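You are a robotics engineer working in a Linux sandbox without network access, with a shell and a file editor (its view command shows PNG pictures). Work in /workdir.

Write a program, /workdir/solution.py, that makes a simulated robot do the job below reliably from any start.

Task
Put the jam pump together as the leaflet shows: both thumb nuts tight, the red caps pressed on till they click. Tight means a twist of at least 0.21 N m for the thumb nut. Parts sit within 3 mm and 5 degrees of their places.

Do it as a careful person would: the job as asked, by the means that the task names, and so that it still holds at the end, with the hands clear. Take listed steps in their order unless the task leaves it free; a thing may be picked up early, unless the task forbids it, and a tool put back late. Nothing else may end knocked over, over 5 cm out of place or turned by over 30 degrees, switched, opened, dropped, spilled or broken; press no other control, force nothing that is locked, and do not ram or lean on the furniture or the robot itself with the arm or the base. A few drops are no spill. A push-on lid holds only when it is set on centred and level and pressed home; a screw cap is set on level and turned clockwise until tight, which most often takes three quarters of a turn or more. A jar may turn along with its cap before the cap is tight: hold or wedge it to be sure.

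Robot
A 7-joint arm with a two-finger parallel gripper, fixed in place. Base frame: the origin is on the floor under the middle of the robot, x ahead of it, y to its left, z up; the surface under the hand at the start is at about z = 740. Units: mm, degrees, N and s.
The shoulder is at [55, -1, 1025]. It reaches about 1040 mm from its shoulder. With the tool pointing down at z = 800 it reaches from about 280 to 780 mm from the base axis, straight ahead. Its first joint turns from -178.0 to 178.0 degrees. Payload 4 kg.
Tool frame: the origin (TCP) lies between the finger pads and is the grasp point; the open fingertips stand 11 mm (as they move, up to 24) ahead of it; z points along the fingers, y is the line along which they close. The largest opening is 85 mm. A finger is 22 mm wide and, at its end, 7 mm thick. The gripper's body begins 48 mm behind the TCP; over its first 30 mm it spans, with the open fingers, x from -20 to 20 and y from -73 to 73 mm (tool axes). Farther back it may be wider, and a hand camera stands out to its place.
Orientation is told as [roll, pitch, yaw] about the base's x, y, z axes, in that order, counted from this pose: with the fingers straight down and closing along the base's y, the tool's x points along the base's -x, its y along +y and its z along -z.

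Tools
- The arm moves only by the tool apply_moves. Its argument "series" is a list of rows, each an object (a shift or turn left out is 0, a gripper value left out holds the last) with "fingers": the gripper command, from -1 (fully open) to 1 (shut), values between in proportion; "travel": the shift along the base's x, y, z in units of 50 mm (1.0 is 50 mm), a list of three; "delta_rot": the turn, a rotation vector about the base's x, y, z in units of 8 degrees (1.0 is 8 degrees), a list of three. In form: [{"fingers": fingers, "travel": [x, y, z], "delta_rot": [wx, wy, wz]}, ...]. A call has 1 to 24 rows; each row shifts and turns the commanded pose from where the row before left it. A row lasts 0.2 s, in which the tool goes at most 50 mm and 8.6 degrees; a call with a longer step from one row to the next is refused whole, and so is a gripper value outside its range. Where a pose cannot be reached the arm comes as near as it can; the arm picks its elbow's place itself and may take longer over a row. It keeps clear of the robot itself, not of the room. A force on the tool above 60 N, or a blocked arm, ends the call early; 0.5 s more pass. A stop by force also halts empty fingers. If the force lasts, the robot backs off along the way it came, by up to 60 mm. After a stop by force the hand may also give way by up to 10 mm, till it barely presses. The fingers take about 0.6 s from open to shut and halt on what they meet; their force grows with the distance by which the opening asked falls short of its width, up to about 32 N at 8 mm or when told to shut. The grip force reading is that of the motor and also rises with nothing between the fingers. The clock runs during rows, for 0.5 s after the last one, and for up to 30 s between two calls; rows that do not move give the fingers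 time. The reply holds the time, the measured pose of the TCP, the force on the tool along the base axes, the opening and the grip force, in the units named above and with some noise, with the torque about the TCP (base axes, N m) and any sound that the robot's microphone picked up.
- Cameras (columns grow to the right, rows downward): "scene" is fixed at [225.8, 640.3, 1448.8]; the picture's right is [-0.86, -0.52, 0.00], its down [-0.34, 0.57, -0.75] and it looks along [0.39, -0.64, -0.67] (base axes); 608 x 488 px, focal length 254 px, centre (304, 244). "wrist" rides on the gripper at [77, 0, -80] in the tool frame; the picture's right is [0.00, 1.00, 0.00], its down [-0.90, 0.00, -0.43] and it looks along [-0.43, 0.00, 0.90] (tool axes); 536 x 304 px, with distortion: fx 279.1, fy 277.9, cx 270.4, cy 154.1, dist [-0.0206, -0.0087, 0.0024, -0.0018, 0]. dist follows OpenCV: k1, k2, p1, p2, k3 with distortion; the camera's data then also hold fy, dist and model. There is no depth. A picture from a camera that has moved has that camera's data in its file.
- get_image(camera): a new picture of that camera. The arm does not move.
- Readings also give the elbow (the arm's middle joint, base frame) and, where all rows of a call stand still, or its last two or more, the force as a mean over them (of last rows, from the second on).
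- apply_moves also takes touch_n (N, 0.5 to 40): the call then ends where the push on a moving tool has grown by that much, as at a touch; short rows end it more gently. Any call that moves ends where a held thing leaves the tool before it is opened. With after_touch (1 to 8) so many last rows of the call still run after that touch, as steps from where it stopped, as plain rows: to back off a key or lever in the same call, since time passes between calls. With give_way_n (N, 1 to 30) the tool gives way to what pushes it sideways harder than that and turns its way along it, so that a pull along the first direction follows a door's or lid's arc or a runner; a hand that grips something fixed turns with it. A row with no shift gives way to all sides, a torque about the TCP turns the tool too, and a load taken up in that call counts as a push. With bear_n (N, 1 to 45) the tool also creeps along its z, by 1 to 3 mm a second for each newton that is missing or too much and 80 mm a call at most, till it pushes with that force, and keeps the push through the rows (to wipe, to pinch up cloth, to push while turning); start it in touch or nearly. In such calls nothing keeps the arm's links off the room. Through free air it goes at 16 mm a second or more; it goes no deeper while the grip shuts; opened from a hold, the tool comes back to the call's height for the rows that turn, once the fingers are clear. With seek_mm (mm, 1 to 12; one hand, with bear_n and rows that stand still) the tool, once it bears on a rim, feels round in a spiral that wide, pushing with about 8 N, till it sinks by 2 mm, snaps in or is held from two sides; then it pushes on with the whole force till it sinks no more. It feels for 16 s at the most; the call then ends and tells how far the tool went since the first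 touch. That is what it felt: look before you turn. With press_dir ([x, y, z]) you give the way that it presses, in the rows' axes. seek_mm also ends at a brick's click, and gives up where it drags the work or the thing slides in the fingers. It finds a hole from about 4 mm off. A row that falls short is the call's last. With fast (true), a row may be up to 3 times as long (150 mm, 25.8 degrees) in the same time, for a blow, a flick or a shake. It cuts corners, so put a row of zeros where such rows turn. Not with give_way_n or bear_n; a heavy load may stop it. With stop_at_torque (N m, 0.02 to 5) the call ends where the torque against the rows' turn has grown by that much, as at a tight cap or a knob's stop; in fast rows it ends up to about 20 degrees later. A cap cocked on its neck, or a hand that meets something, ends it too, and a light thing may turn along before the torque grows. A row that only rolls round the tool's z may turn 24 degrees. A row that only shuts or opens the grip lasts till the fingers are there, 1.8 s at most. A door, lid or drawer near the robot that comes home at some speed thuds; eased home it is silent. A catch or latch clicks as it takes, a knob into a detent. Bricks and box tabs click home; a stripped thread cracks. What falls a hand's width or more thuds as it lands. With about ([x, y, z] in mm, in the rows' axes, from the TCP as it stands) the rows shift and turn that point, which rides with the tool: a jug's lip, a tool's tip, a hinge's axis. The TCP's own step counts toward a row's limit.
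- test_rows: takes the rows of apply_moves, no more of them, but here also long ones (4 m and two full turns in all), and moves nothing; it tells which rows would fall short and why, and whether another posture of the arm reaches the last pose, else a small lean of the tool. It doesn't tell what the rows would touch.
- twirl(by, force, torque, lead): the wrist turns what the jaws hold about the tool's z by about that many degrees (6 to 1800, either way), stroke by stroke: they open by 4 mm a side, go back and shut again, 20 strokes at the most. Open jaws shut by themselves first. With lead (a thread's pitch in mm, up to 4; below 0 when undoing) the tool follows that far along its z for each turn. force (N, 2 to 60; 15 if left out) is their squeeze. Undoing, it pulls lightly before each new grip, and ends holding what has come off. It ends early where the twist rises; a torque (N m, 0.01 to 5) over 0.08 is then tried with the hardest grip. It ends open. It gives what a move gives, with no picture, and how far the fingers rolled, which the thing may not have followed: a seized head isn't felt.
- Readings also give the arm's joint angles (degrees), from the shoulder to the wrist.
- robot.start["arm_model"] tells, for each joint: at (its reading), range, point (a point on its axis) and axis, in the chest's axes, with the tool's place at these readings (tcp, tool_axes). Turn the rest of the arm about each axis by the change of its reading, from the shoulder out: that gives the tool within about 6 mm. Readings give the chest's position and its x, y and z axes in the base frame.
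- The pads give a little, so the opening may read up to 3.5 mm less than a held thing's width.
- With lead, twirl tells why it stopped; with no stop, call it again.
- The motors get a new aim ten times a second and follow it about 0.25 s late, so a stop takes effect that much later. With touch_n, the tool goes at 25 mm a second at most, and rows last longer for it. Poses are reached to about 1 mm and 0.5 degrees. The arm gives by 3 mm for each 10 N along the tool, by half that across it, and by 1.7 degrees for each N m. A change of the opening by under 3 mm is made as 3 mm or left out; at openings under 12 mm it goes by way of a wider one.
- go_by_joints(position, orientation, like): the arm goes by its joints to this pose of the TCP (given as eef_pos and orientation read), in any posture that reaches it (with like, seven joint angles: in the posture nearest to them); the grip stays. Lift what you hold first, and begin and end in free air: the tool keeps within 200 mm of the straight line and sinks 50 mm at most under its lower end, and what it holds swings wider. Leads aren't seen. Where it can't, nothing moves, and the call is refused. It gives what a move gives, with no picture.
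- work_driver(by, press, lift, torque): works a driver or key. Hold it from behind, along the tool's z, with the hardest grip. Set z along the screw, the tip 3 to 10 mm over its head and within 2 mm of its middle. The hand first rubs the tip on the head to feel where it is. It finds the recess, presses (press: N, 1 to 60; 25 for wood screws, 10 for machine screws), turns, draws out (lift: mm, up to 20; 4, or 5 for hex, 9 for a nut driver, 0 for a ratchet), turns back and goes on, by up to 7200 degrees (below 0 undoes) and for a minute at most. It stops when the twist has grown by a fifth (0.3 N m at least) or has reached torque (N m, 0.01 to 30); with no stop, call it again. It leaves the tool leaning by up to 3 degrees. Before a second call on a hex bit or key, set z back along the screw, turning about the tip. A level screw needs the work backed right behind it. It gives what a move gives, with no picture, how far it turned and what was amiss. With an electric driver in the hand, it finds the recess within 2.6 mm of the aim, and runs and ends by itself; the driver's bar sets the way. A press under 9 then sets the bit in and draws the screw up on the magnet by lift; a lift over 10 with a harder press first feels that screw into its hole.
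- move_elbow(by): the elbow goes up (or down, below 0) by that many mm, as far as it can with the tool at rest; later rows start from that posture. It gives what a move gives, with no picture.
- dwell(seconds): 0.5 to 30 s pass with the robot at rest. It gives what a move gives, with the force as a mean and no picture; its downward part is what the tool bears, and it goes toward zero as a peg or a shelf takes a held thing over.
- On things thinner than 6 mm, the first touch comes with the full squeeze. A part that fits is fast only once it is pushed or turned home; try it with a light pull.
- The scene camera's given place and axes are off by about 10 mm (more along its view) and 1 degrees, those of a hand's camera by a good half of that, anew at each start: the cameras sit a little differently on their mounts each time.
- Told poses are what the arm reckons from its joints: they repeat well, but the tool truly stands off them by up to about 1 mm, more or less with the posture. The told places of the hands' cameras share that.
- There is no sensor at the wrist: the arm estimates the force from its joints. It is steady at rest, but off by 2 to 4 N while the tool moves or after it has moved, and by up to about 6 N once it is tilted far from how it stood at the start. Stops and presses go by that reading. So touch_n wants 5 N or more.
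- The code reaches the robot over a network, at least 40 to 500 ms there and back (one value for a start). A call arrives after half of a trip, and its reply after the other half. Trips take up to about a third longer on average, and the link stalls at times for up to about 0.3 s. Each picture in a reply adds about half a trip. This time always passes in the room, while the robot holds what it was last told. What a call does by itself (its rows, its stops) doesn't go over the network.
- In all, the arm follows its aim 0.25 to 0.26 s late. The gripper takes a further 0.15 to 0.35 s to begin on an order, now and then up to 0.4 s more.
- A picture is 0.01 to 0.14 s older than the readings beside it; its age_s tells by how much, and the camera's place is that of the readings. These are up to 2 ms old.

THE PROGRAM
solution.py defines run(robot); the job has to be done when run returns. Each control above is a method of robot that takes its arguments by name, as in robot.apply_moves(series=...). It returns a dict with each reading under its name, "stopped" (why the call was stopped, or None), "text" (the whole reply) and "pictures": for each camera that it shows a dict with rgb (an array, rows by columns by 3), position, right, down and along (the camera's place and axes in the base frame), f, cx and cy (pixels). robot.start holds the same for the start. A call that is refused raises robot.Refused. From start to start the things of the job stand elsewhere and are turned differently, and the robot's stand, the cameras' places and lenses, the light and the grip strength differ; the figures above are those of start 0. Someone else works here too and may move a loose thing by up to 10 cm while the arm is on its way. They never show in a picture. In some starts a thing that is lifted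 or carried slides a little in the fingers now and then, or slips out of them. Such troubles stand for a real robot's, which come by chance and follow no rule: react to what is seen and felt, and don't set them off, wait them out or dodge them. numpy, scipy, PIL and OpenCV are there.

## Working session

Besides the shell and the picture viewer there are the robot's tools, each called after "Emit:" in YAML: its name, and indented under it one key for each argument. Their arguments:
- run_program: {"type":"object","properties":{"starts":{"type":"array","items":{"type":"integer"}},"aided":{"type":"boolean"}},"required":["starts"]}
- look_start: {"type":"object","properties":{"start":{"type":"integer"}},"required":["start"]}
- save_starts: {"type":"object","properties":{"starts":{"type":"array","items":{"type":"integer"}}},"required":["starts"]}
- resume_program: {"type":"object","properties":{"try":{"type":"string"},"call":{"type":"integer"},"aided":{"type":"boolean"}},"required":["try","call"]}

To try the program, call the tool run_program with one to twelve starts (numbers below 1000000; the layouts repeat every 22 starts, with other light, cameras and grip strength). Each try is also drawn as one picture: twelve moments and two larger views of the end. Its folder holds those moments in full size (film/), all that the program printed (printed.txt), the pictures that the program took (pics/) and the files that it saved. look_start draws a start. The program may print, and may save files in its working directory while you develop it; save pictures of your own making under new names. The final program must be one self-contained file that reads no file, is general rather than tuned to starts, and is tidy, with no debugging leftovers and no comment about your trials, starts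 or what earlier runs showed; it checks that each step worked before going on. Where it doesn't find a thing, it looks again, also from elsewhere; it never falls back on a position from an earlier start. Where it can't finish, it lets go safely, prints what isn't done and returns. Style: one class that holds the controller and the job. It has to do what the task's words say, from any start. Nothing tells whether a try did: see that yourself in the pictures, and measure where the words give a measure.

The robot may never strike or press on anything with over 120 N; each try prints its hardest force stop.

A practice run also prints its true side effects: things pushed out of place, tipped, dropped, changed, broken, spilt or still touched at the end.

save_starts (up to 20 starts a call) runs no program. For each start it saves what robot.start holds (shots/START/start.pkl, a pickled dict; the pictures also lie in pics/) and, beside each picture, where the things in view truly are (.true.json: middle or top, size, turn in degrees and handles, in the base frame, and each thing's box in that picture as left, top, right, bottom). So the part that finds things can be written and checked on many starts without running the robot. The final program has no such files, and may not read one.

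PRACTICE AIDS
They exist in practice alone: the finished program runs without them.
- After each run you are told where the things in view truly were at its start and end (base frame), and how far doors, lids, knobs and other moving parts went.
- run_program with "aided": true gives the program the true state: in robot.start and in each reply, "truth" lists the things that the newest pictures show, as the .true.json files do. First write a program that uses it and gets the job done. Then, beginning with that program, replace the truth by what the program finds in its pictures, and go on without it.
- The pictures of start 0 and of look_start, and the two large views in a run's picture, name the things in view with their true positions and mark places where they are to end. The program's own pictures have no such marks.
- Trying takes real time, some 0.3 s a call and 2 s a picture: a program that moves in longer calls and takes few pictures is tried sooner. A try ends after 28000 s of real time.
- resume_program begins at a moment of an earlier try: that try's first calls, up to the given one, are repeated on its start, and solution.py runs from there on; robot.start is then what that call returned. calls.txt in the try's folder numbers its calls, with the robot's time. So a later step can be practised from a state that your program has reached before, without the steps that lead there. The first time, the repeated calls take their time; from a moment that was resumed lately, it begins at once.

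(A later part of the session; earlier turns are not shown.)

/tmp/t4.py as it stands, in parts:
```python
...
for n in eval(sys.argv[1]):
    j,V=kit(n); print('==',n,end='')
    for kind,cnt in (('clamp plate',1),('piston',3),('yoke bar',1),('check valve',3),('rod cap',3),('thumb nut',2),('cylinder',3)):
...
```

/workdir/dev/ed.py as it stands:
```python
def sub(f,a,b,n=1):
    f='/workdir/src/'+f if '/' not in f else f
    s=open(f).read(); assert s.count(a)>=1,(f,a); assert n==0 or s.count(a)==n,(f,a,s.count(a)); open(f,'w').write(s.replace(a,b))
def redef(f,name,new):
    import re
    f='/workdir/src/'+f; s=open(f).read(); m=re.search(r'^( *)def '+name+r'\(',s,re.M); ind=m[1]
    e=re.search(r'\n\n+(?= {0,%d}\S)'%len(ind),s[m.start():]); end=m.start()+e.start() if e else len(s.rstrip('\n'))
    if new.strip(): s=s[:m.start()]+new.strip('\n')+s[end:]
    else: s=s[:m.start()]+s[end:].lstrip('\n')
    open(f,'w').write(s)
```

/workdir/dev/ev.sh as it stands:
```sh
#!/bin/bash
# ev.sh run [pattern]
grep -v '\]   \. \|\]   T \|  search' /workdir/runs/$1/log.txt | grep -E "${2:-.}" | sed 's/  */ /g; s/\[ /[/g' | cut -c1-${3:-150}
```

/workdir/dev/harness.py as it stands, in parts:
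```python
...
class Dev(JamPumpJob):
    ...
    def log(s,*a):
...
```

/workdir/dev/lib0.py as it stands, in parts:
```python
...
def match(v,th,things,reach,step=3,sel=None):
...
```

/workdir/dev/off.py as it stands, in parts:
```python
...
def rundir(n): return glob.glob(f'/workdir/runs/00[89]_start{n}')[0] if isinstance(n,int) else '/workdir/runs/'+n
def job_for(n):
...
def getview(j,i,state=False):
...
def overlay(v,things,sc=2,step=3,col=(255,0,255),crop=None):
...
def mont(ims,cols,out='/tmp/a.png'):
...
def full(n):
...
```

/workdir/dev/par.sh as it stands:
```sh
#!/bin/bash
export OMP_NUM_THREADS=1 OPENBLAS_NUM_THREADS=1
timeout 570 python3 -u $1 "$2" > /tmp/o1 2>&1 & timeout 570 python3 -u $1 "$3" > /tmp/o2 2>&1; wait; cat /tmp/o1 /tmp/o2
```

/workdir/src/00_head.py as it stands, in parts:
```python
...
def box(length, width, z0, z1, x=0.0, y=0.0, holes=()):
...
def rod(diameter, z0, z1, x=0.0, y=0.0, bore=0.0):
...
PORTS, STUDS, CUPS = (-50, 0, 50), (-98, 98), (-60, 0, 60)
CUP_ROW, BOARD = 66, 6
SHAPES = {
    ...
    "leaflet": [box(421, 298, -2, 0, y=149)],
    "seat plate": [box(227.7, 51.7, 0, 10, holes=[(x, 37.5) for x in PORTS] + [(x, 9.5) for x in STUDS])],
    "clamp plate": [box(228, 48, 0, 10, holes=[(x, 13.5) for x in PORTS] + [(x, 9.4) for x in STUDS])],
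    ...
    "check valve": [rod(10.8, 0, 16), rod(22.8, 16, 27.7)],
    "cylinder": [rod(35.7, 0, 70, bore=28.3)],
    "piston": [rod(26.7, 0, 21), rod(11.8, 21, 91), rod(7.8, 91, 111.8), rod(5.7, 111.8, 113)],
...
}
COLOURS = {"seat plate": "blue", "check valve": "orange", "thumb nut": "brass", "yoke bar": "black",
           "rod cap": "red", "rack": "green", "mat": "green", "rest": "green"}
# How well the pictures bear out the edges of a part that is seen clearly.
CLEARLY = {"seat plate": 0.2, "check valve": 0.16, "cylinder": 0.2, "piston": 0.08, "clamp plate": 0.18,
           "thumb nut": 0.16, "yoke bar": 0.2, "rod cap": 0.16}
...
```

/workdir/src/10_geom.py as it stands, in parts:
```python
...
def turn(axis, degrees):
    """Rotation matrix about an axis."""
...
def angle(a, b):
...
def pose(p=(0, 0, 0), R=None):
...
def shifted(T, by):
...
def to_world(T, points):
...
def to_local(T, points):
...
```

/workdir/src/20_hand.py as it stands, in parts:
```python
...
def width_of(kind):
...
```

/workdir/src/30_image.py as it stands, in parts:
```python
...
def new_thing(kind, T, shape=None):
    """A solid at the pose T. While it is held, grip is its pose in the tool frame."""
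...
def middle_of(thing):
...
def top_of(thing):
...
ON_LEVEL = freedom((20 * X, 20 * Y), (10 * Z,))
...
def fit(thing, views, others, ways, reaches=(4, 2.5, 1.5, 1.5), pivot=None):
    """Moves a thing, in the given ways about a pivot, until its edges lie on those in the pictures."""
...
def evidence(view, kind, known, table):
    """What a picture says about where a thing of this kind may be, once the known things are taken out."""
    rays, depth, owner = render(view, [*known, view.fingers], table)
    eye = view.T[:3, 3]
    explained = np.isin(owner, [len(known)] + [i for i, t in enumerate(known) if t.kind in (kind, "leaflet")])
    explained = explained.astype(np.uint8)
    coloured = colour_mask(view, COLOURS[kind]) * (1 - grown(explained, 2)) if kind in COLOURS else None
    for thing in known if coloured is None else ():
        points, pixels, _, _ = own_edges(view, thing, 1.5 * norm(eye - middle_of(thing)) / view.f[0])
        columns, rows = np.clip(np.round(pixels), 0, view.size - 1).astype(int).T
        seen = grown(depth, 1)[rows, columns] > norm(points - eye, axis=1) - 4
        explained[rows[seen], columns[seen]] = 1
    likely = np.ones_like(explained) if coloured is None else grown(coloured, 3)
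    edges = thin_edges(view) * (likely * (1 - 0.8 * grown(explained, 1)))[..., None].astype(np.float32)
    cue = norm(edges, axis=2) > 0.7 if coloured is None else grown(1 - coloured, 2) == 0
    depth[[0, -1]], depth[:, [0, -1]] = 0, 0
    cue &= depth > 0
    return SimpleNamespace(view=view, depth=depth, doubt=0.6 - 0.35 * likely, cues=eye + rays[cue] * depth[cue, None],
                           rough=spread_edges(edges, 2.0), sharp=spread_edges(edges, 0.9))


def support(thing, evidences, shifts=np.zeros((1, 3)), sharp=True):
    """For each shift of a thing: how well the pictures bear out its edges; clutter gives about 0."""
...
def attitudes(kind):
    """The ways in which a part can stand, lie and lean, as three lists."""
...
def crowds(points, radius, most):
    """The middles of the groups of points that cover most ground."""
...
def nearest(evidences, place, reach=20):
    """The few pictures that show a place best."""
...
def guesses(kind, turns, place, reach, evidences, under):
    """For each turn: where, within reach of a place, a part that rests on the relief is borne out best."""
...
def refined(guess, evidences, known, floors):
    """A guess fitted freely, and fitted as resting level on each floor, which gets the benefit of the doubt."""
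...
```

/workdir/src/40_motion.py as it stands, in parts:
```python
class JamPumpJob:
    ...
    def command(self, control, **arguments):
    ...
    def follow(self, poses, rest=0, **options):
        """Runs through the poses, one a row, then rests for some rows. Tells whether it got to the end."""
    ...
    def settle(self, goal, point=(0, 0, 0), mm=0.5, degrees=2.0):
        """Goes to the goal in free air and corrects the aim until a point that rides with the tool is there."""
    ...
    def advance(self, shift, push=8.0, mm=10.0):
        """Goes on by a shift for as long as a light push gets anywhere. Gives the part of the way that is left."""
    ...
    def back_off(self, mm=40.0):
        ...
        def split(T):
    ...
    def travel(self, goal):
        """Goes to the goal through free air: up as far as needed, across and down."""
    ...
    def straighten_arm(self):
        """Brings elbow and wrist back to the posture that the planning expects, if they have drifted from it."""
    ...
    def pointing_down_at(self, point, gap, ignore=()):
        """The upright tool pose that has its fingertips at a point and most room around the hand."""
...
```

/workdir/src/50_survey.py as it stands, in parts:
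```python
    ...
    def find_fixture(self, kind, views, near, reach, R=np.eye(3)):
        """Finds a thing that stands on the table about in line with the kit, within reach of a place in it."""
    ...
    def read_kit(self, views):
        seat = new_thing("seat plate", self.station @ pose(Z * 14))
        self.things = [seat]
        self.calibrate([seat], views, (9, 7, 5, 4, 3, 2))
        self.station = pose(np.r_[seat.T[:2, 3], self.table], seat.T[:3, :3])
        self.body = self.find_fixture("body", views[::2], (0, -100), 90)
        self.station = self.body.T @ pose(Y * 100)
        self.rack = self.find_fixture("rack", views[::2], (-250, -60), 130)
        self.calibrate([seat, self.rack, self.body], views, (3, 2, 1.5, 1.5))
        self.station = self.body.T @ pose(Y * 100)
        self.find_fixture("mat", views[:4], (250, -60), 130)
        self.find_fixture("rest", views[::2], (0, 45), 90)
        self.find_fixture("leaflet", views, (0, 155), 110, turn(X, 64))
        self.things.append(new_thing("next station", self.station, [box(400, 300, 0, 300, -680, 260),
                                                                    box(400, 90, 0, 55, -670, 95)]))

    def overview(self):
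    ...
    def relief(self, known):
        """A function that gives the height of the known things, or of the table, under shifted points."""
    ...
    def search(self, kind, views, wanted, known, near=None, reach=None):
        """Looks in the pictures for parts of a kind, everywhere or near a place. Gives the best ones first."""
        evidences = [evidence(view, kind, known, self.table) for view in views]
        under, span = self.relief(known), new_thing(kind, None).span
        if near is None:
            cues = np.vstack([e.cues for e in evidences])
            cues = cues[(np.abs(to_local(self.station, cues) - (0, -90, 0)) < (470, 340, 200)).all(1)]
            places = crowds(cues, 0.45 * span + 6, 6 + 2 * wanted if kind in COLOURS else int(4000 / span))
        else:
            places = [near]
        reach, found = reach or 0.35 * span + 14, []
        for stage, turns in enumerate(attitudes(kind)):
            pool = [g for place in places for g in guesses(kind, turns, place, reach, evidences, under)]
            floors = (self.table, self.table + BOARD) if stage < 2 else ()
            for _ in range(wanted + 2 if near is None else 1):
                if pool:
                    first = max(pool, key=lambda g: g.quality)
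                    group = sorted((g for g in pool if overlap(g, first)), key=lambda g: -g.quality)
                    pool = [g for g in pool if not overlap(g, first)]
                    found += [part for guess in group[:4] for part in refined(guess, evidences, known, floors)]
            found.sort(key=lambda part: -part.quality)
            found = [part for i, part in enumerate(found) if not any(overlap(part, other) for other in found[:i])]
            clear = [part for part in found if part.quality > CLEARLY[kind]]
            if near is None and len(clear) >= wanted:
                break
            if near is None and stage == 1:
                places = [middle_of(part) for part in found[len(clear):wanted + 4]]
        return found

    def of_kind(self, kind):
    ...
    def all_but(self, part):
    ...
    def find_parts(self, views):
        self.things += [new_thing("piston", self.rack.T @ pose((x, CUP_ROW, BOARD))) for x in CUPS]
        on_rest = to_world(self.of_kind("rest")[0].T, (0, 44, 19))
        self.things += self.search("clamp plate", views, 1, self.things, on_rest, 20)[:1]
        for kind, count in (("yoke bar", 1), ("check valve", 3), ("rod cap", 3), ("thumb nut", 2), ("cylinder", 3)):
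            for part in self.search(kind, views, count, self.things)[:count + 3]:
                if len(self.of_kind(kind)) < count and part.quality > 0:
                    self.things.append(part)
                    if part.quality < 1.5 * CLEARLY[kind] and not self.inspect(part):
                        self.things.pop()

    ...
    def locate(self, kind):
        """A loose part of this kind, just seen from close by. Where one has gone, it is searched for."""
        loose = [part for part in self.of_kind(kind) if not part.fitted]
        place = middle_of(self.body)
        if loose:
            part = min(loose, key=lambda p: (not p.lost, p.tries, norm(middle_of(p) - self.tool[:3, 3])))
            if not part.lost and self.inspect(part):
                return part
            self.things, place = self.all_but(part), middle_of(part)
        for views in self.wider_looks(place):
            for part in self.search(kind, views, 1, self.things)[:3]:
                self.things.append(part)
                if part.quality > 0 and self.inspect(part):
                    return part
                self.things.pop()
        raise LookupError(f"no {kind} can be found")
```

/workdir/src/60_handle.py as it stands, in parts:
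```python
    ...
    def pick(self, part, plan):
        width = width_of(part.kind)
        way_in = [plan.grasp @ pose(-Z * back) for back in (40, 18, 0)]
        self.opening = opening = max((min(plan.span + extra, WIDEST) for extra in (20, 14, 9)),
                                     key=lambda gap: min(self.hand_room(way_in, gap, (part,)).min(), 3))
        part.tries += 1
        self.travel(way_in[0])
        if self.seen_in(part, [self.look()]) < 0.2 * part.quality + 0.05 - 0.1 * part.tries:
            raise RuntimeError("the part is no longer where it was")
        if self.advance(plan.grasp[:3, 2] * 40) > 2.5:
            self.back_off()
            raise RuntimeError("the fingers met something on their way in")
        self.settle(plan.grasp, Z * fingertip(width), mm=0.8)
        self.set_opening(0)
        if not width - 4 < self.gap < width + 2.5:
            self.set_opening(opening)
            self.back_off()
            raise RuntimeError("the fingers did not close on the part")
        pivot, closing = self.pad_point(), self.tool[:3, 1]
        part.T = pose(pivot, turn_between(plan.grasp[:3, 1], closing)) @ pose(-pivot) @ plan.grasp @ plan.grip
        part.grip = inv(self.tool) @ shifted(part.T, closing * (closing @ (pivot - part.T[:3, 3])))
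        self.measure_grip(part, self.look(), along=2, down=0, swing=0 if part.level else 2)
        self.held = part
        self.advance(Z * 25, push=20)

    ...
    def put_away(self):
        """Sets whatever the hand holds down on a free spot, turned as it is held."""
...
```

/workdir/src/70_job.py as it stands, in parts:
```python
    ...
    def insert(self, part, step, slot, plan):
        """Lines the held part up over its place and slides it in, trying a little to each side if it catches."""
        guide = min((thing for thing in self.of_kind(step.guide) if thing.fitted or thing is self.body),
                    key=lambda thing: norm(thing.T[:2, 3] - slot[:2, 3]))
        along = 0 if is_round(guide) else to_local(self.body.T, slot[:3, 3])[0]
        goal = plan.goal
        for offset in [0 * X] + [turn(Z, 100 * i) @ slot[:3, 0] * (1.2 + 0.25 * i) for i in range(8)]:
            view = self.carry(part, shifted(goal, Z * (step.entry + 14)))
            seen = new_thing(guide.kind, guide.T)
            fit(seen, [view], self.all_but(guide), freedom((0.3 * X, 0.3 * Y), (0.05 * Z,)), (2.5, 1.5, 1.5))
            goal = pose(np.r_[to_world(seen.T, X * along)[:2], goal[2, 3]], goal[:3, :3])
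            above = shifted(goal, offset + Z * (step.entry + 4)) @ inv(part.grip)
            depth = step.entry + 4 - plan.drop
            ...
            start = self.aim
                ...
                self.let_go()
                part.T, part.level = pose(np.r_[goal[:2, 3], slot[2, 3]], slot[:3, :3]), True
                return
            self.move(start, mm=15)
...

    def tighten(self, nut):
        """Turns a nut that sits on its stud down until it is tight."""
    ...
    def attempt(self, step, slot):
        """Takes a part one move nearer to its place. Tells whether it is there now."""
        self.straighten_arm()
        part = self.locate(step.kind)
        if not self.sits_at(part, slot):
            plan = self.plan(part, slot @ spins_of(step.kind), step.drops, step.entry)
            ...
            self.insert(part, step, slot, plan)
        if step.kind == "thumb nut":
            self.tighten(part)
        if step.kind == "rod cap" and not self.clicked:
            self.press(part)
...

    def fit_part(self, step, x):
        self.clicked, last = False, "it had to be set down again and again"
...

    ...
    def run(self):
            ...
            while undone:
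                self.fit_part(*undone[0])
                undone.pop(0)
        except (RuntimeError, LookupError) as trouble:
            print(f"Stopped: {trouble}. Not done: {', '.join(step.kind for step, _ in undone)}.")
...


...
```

View /tmp/a.png

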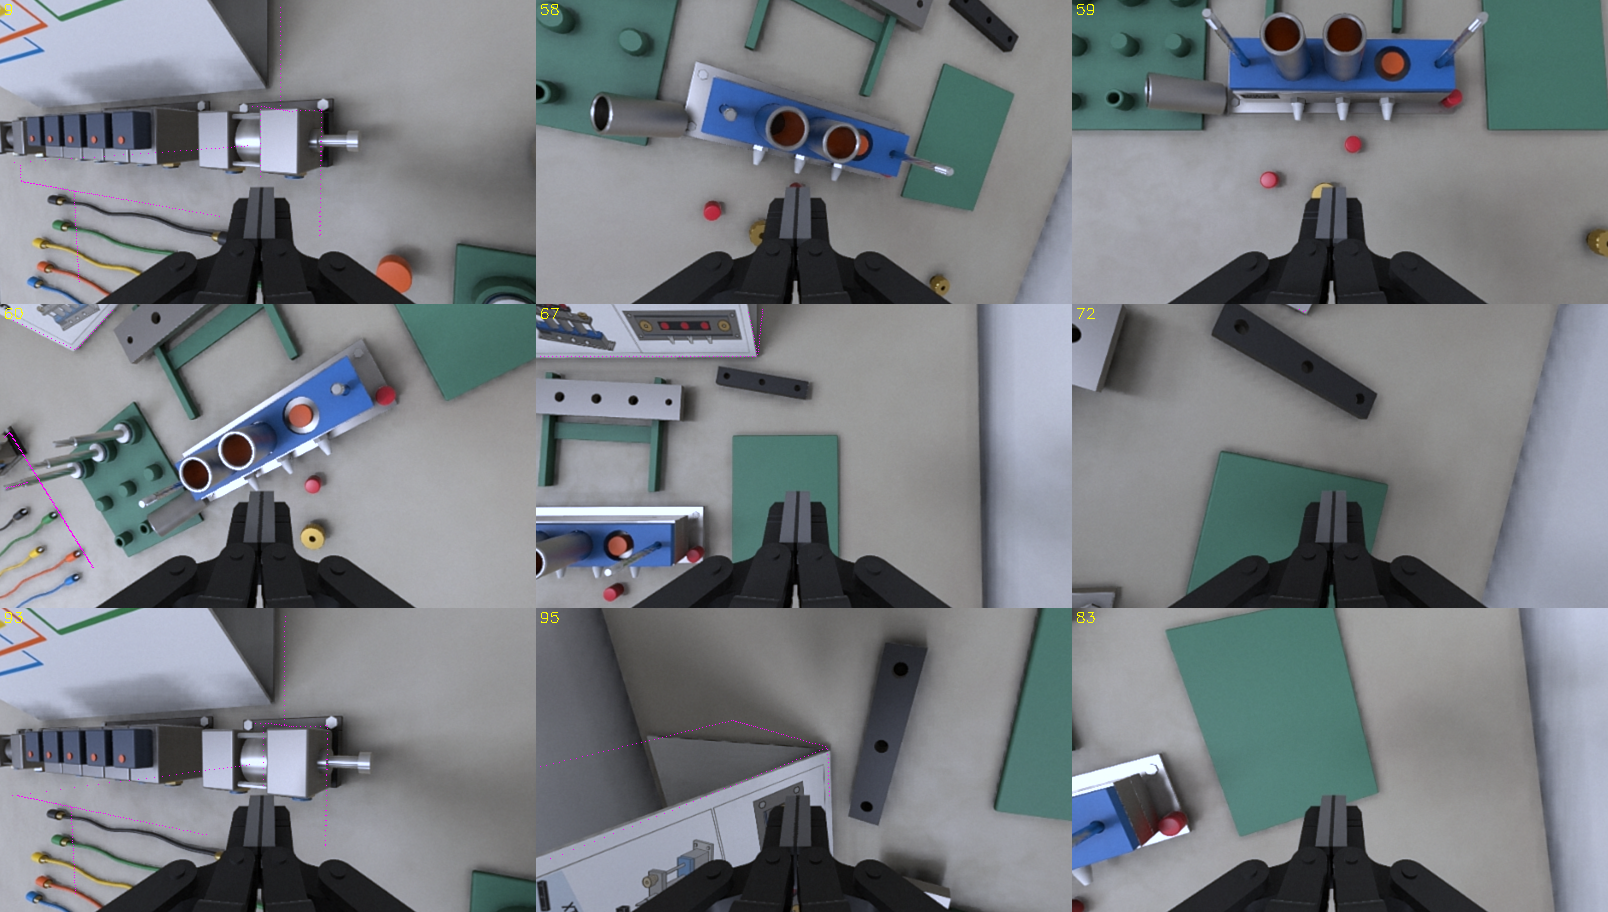

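```bash
cd /workdir; cat > /tmp/e.py <<'E'
exec(open('/workdir/dev/ed.py').read())
sub('50_survey.py','''        self.find_fixture("leaflet", views, (0, 155), 110, turn(X, 64))
        self.things.append(new_thing("next station", self.station, [box(400, 300, 0, 300, -680, 260),
                                                                    box(400, 90, 0, 55, -670, 95)]))
''','''        leaflet = self.find_fixture("leaflet", views, (0, 155), 110, turn(X, 64))
        self.things[-1:] = [new_thing("leaflet stand", leaflet.T), new_thing("next station", self.station)]
''')
sub('00_head.py','''    "seat plate": [box(227''','''    "leaflet stand": [box(423, 298, -140, 0, y=149)],
    "next station": [box(400, 300, 0, 300, -680, 270), box(400, 90, 0, 55, -650, 95), box(400, 380, 0, 1, -640, -50)],
    "seat plate": [box(227''')
sub('00_head.py','''COLOURS =''','''OFF_LIMITS = ("leaflet stand", "next station")
COLOURS =''')
sub('30_image.py','(kind, "leaflet")','(kind, *OFF_LIMITS)')
E
python3 /tmp/e.py; cat >> dev/off.py <<'E'
def fences(j):
    L=j.of_kind('leaflet')
    if L: j.things=[t for t in j.things if t.kind not in('leaflet','next station')]+[new_thing("leaflet stand", L[0].T), new_thing("next station", j.station)]
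E
cat > /tmp/t9.py <<'E'
exec(open('/workdir/dev/off.py').read())
for n in eval(sys.argv[1]):
    if n>=0:
        j,V=full(n); C=j.of_kind('cylinder'); c=max(C,key=lambda c:angle(c.T[:3,2],Z)%180+c.T[2,3]); j.things=j.all_but(c)
    else:
        c=max(full(0)[0].of_kind('cylinder'),key=lambda c:angle(c.T[:3,2],Z)); j=job_for('013_start0'); V=[getview(j,i,True) for i in {-1:(58,59,60),-2:range(67,72)}[n]]
    fences(j); known=j.things; kind='cylinder'
    ev=[evidence(v,kind,known,j.table) for v in V]; under=j.relief(known)
    cues=np.vstack([e.cues for e in ev]); cues = cues[(np.abs(to_local(j.station, cues) - (0, -90, 0)) < (470, 340, 200)).all(1)]
    P=crowds(cues,41,50); d=[norm((p-middle_of(c))[:2]) for p in P]; k=int(np.argmin(d))
    print('==',n,'tilt',angle(c.T[:3,2],Z).round(),'places',len(P),'near ranks',[(i,round(x)) for i,x in enumerate(d) if x<50],'true q',support(c,nearest(ev,middle_of(c))),support(c,nearest(ev,middle_of(c)),sharp=False))
    for st,turns in enumerate(attitudes(kind)):
        t=time.time(); G=sorted([g for p in P[:16] for g in guesses(kind,turns,p,41,ev,under)],key=lambda g:-g.quality); t=time.time()-t
        good=[(i,g) for i,g in enumerate(G) if norm(middle_of(g)-middle_of(c))<20][:5]
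        print(st,f'{t:.1f}s top {G[0].quality:.2f}',[(i,round(g.quality,2),round(norm(middle_of(g)-middle_of(c))),round(angle(g.T[:3,2],c.T[:3,2])),round(max(r.quality for r in refined(g,ev,known,(j.table,j.table+6))),2)) for i,g in good])
E
dev/par.sh /tmp/t9.py "(0,4,15)" "(-1,-2,17)" | sed 's/np.float64//g'
```

```text
== 0 tilt 49.0 places 50 near ranks [(0, 4)] true q [0.29] [0.52]
0 0.1s top -0.10 []
1 1.6s top 0.03 [(2, (-0.01), 7, 42, (-0.09)), (7, (-0.04), 11, 42, (-0.13)), (11, (-0.06), 9, 41, (-0.15)), (16, (-0.07), 11, 45, (-0.13)), (17, (-0.08), 7, 44, (-0.14))]
2 11.5s top 0.37 [(0, (0.37), 2, 5, (0.3)), (1, (0.28), 4, 11, (0.27)), (2, (0.25), 4, 9, (0.28)), (3, (0.21), 4, 14, (0.24)), (4, (0.15), 8, 14, (0.08))]
== 4 tilt 34.0 places 50 near ranks [(0, 16), (4, 46)] true q [0.12] [0.31]
0 0.2s top -0.13 []
1 1.7s top -0.06 [(102, (-0.18), 18, 116, (-0.17))]
2 12.2s top 0.24 [(0, (0.24), 2, 6, (0.11)), (1, (0.21), 5, 6, (0.05)), (2, (0.18), 4, 12, (0.08)), (3, (0.15), 7, 6, (0.06)), (4, (0.14), 5, 12, (0.05))]
== 15 tilt 90.0 places 50 near ranks [(0, 3), (31, 45)] true q [0.3] [0.46]
0 0.2s top -0.08 []
1 1.9s top 0.33 [(0, (0.33), 4, 4, (0.29)), (1, (0.29), 3, 6, (0.35)), (4, (0.21), 11, 14, (0.06)), (6, (0.12), 10, 16, (-0.02)), (7, (0.11), 15, 24, (0.01))]
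2 12.7s top 0.44 [(1, (0.18), 10, 15, (0.2)), (2, (0.13), 13, 165, (0.1)), (3, (0.09), 10, 20, (0.15)), (8, (0.05), 13, 22, (-0.02)), (12, (0.02), 16, 160, (-0.05))]
== -1 tilt 49.0 places 44 near ranks [(1, 13)] true q [0.14] [0.35]
0 0.1s top -0.03 [(0, (-0.03), 6, 49, (-0.07))]
1 1.1s top 0.10 [(13, (-0.02), 9, 42, (-0.09)), (15, (-0.02), 8, 42, (-0.06)), (16, (-0.03), 9, 41, (-0.07)), (29, (-0.07), 5, 44, (-0.12)), (56, (-0.1), 13, 45, (-0.13))]
2 8.1s top 0.36 [(2, (0.27), 2, 5, (0.2)), (3, (0.18), 4, 11, (0.19)), (5, (0.17), 4, 9, (0.1)), (7, (0.12), 4, 14, (0.06)), (10, (0.07), 2, 14, (-0.01))]
== -2 tilt 49.0 places 50 near ranks [(0, 18), (6, 50)] true q [0.3] [0.48]
0 0.1s top -0.07 [(0, (-0.07), 12, 49, (-0.11))]
1 0.8s top 0.07 [(30, (-0.05), 7, 42, (-0.05)), (32, (-0.05), 4, 44, (-0.09)), (33, (-0.05), 6, 54, (-0.12)), (52, (-0.07), 7, 49, (-0.11)), (61, (-0.09), 19, 69, (-0.13))]
2 5.0s top 0.32 [(0, (0.32), 5, 11, (0.27)), (1, (0.27), 3, 5, (0.28)), (2, (0.23), 3, 9, (0.28)), (3, (0.19), 9, 19, (0.09)), (5, (0.13), 7, 14, (0.14))]
== 17 tilt 90.0 places 50 near ranks [(0, 8)] true q [0.14] [0.27]
0 0.2s top -0.00 [(1, (-0.12), 18, 90, (-0.15))]
1 1.9s top 0.22 [(0, (0.22), 2, 2, (0.22)), (1, (0.15), 3, 8, (0.13)), (3, (0.03), 8, 12, (-0.05)), (9, (-0.02), 17, 78, (-0.05)), (11, (-0.05), 3, 18, (-0.08))]
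2 12.9s top 0.05 [(0, (0.05), 11, 165, (-0.01)), (5, (0.02), 10, 20, (0.02)), (6, (0.02), 9, 15, (-0.07)), (7, (0.02), 15, 33, (-0.02)), (10, (0.01), 16, 150, (-0.11))]
```

```bash
cd /workdir; cat >> dev/off.py <<'E'
def events(run,pat):
    for l in open(rundir(run)+'/log.txt'):
        m=re.match(r'\[\d+ \d+s p(\d+)\] '+pat+r'.*?\[(.*?)\]',l)
        if m: yield int(m[1]),np.array(m[2].split(),float),l
E
cat > /tmp/v.py <<'E'
exec(open('/workdir/dev/off.py').read())
from scipy.optimize import minimize
D=[];ims=[]
for run in ('013_start5','013_start7','013_start3'):
    j=job_for(run)
    for i,c,l in events(run,'INSPECT True cyl'):
        if 'ax0' not in l: continue
        V=[getview(j,k,True) for k in (i-2,i-1)]; z=j.table+6*(c[2]>778)
        p=new_thing('cylinder',pose((c[0],c[1],z))); known=[t for t in j.things if not(t.kind=='cylinder' and norm(middle_of(t)-c)<20)]
        fit(p,V,known,ON_LEVEL); D.append((p,[evidence(v,'cylinder',known,j.table) for v in V]))
        if len(ims)<8 and len(D)%2: ims+=[overlay(V[0],[],6,crop=(to_world(p.T,Z*62),420)),overlay(V[0],[p],6,crop=(to_world(p.T,Z*62),420))]
mont(ims,4)
def q(shape): return np.mean([support(new_thing('cylinder',p.T,shape),ev)[0] for p,ev in D])
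for h in (69,69.5,70): print(h,[[round(q([rod(o,0,h,bore=b)]),2) for b in (27.6,28,28.4,28.8,29.2)] for o in (34.6,35,35.4,35.8)])
E
python3 /tmp/v.py | sed 's/np.float64//g;s/[()]//g'
```

```text
69 [[0.44, 0.46, 0.46, 0.44, 0.41], [0.46, 0.48, 0.49, 0.47, 0.44], [0.48, 0.49, 0.5, 0.48, 0.45], [0.46, 0.48, 0.49, 0.47, 0.43]]
69.5 [[0.43, 0.44, 0.44, 0.43, 0.4], [0.45, 0.46, 0.47, 0.45, 0.42], [0.46, 0.47, 0.48, 0.46, 0.43], [0.45, 0.46, 0.46, 0.45, 0.42]]
70 [[0.39, 0.4, 0.4, 0.4, 0.38], [0.42, 0.43, 0.42, 0.42, 0.41], [0.42, 0.43, 0.43, 0.42, 0.41], [0.4, 0.41, 0.41, 0.4, 0.39]]
```

View /tmp/a.png

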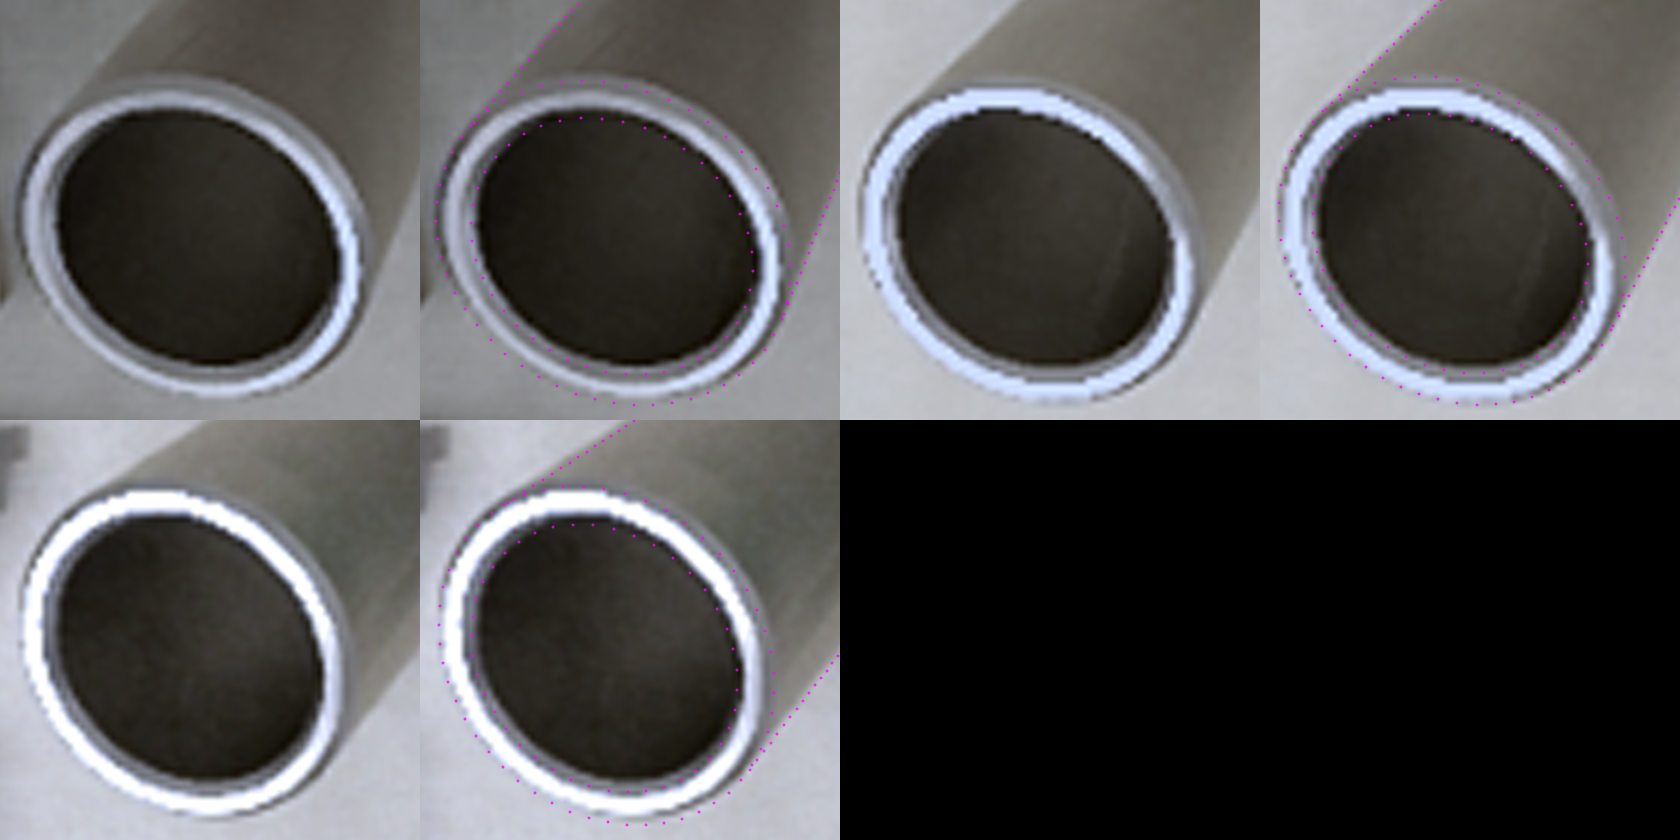

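```bash
cd /workdir; cat > /tmp/e.py <<'E'
exec(open('/workdir/dev/ed.py').read())
sub('00_head.py','rod(35.7, 0, 70, bore=28.3)','rod(35.5, 0, 69, bore=28.3)')
sub('00_head.py','"cylinder": 0.2,','"cylinder": 0.13,')
sub('00_head.py','CUP_ROW, BOARD = 66, 6','CUP_ROW, BOARD, THREAD, PITCH = 66, 6, 7.5, 1.25')
sub('50_survey.py','''            clear = [part for part in found if part.quality > CLEARLY[kind]]
''','''            clear = [part for part in found if part.quality > CLEARLY[kind] + 0.1]
''')
sub('50_survey.py','''                places = [middle_of(part) for part in found[len(clear):wanted + 4]]
''','''                places = [p for p in places if all(norm((p - middle_of(part))[:2]) > 0.7 * span for part in clear)][:6]
''')
sub('50_survey.py','part.quality < 1.5 * CLEARLY[kind] and','part.quality < CLEARLY[kind] + 0.12 and')
sub('60_handle.py','< 0.2 * part.quality + 0.05 - 0.1 * part.tries','< 0.04 - 0.07 * part.tries')
redef('70_job.py','tighten','''
    def screw(self, nut, degrees):
        """Turns a nut down its stud by so many degrees, or until it is tight. Tells whether it is tight."""
        width = width_of(nut.kind)
        self.opening = width + 12
        sinking = min(degrees * PITCH / 360, nut.T[2, 3] - top_of(self.of_kind("clamp plate")[0]))
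        grasp = self.pointing_down_at(nut.T[:3, 3] + Z * (9.5 - 0.25 * sinking), width, (nut,))
        self.travel(shifted(grasp, Z * 30))
        self.settle(shifted(grasp, Z * 16))
        if self.advance(-Z * 16) > 2.5:
            self.back_off()
            raise RuntimeError("the fingers do not get round the nut")
        turned, tight = 0.0, False
        for _ in range(8):
            if tight or degrees - turned < 30:
                break
            reply = self.command("twirl", by=min(degrees - turned, 1800), force=15, torque=0.4, lead=PITCH)
            turned += reply["fingers rolled"]
            tight = bool(reply["stopped"]) and reply["fingers rolled"] < 25
        nut.T = shifted(nut.T, -Z * min(turned * PITCH / 360, max(sinking, 0)))
        self.aim, self.opening = self.tool.copy(), max(self.gap, width + 9)
        self.follow([], rest=1)
        self.back_off()
        return tight

    def tighten_nuts(self):
        """Tightens the nuts in turn. Both are nearly down by then, so that neither levers the clamp plate up."""
        last, first = sorted(self.of_kind("thumb nut"), key=lambda nut: norm(nut.T[:3, 3] - self.tool[:3, 3]))[:2]
        for nut in (last, first, last):
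            self.persist("thumb nut", lambda: self.screw(nut, 1100))
''')
sub('70_job.py','''        if step.kind == "thumb nut":
            self.tighten(part)
''','''        if step.kind == "thumb nut" and part.T[2, 3] > slot[2, 3] + 1.5:
            self.screw(part, (part.T[2, 3] - slot[2, 3] - 0.7) / PITCH * 360)
''')
sub('70_job.py','''                part.T, part.level = pose(np.r_[goal[:2, 3], slot[2, 3]], slot[:3, :3]), True
''','''                part.T = pose(np.r_[goal[:2, 3], slot[2, 3] + THREAD * (part.kind == "thumb nut")], slot[:3, :3])
                part.level = True
''')
sub('70_job.py','for i in range(8)]:','for i in range(6)]:')
sub('70_job.py','turn(Z, 100 * i) @ slot[:3, 0] * (1.2 + 0.25 * i)','turn(Z, 130 * i) @ slot[:3, 0] * (1.3 + 0.25 * i)')
redef('70_job.py','sits_at','''
    def sits_at(self, part, slot, thread=0.0):
        """Whether a part, as last seen, is in its place or on a thread of this length above it."""
        tilt = angle(part.T[:3, 2], Z)
        tilt = min(tilt, 180 - tilt) if len(part.shape) == 1 else tilt
        miss = middle_of(part) - to_world(slot, Z * part.height / 2)
        return norm(miss - Z * np.clip(miss[2], 0, thread)) < 3 and tilt < 1.5 + 220 / part.span
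''')
sub('70_job.py','''        self.straighten_arm()
        part = self.locate(step.kind)
        if not self.sits_at(part, slot):''','''        part = self.locate(step.kind)
        if not self.sits_at(part, slot, THREAD * (step.kind == "thumb nut")):''')
redef('70_job.py','fit_part','''
    def persist(self, kind, action):
        """Repeats an action until it tells that it is done."""
        for _ in range(12):
            try:
                if self.held:
                    self.put_away()
                self.straighten_arm()
                if action():
                    return
            except RuntimeError as trouble:
                print(f"{kind}: {trouble}")
        raise RuntimeError(f"a {kind} could not be fitted")
''')
sub('70_job.py','''                self.fit_part(*undone[0])
                undone.pop(0)
''','''                (step, x), self.clicked = undone[0], False
                self.persist(step.kind, lambda: self.attempt(step, self.body.T @ pose((x, 0, step.z))))
                if step.kind == "thumb nut" and x == step.places[-1]:
                    self.tighten_nuts()
                undone.pop(0)
''')
sub('50_survey.py','''key=lambda p: (not p.lost, p.tries, norm(middle_of(p) - self.tool[:3, 3])))''','''key=lambda p: norm(middle_of(p) - self.tool[:3, 3]) + 300 * max(p.tries - 1, 0) * (not p.lost))''')
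sub('70_job.py','''                part.level = True
''','''                part.level, part.tries = True, 0
''')
E
python3 /tmp/e.py; sed -i 's/j,V=kit(n); print/j,V=kit(n); fences(j); print/' /tmp/t4.py; dev/par.sh /tmp/t4.py "(0,3,4,7,9,11)" "(15,16,17,18,19)" | sed 's/.*thu[^;]*;//'; dev/ev.sh 013_start3 | awk '{n=substr($1,2)+0} n<300' | grep -E "LEFT|TROU|ax[1-9][0-9]|pitch -?[3-9]0" -A1 | head -30;  dev/ev.sh 013_start7 | head -16
```

```text
  cyl 13s 61 41 32f(d2 t50/50) | 11X;
  cyl 8s 55 47 34(d1 t90/90) | 2X;
  cyl 14s 41 34 12f(d1 t34/35) | 2X;
  cyl 1s 63 60 45 | -14X;
  cyl 1s 58 40 38 | -15X;
  cyl 8s 55 36 33(d2 t90/90) | -14X;
  cyl 7s 57 53 37(d1 t90/90) | -1(d38 t90/90);
  cyl 1s 47 41 25 | -8X;
  cyl 8s 66 55 23(d1 t90/90) | 1X;
  cyl 15s 47 16(d1 t90/90) 16(d1 t90/90) | 5X;
  cyl 14s 48 43 16(d2 t90/90) | 4X;
[51 136s p18] INSPECT True check v [277.76 -451.23 751.26] ax90.0 h-157.2 q0.38L ERR [-0.24 -0.23 0.26] tilt 91 yaw 114.0
[51 136s p18] PLAN check valve 1s cost 16.4 grip [10.92 0. 43.92] pitch -30 drop 10.5 span 23 q [-96. 69. -0. 77. -51. 80. 150.]
[54 146s p19] SEEN 0.25 ERR [-0.24 -0.23 0.26] tilt 91 yaw 114.0 [-120.0, 78.1, -45.9, 72.2, -7.4, 69.5, 120.5]
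--
[122 274s p39] INSPECT True cylinde [382.94 -302.66 757.71] ax90.0 h143.0 q0.26L ERR [0.94 -0.66 -0.29] tilt 90 yaw -126.0
[122 274s p39] PLAN cylinder 1s cost 4.5 grip [31.37 0. 31.96] pitch -60 drop 1 span 36 q [-47. 39. -0. 138. 11. -27. -1.]
[124 281s p40] SEEN 0.1 ERR [0.94 -0.66 -0.29] tilt 90 yaw -126.0 [-61.5, 33.0, -18.0, 140.0, -10.7, -21.5, 22.9]
[22 42s p9] SURVEY table 739.6637099090368 mount [-4.58 2.13 -12.13]
[22 42s p9] PLAN thumb nut 1s cost 0.6 grip [-0. 0. 29.06] pitch 0 drop 0 span 29 q [-39. 38. -0. 114. -0. 28. -51.]
[22 42s p9] PLAN rod cap 13s None
[22 42s p9] PLAN rod cap 1s None
[22 42s p9] PLAN rod cap 0s None
[26 74s p11] INSPECT True rod cap [388.43 -371.32 753.91] ax0.0 h0.0 q0.40L ERR [0.43 -0.32 -0.09] tilt 0 yaw 14.0
[26 74s p11] PLAN rod cap 9s cost 10.6 grip [-1.13 0. 32.32] pitch 30 drop 0 span 18 q [-50. 39. -0. 130. 8. -19. -3.]
[28 87s p12] SEEN 0.34 ERR [0.43 -0.32 -0.09] tilt 0 yaw 14.0 [-42.8, 32.2, 10.9, 132.9, 30.6, -16.9, -26.2]
[33 92s p13] GRIP 0 d [-0.38 -0.22 -0.22] rot [0. -0. -0.] q [0.21] ERR [0.58 0.46 -1.09] tilt 0 yaw 15.0
[36 97s p14] GRIP 3 d [-0.15 0.03 1.09] rot [-0. 1.96 -0. ] q [0.25] ERR [-0.39 -0.97 -1.32] tilt 0 yaw -28.0
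[40 102s p14] ATTEMPT seat plate
[44 110s p16] INSPECT True seat pl [559.86 -395.5 758.66] ax0.0 h-131.2 q0.90L ERR [-0.14 0.5 -0.34] tilt 0 yaw -131.0
[44 110s p16] PLAN seat plate 0s cost 4.1 grip [-0.87 0. 22.5 ] pitch 10 drop 3 span 52 q [-43. 60. -0. 60. -11. 61. 98.]
[46 118s p17] SEEN 0.4 ERR [-0.14 0.5 -0.34] tilt 0 yaw -131.0 [-63.6, 68.0, -56.1, 56.7, 42.6, 73.3, 69.4]
[51 124s p18] GRIP 0 d [0.27 -0.28 0.05] rot [-0. -0. 0.] q [0.42] ERR [0.03 0.73 -0.33] tilt 0 yaw -131.0
[54 128s p19] GRIP 3 d [-0.04 0. 0.14] rot [0. 0.06 -0. ] q [0.46] ERR [-0.19 0.78 -0.37] tilt 0 yaw -135.0
```

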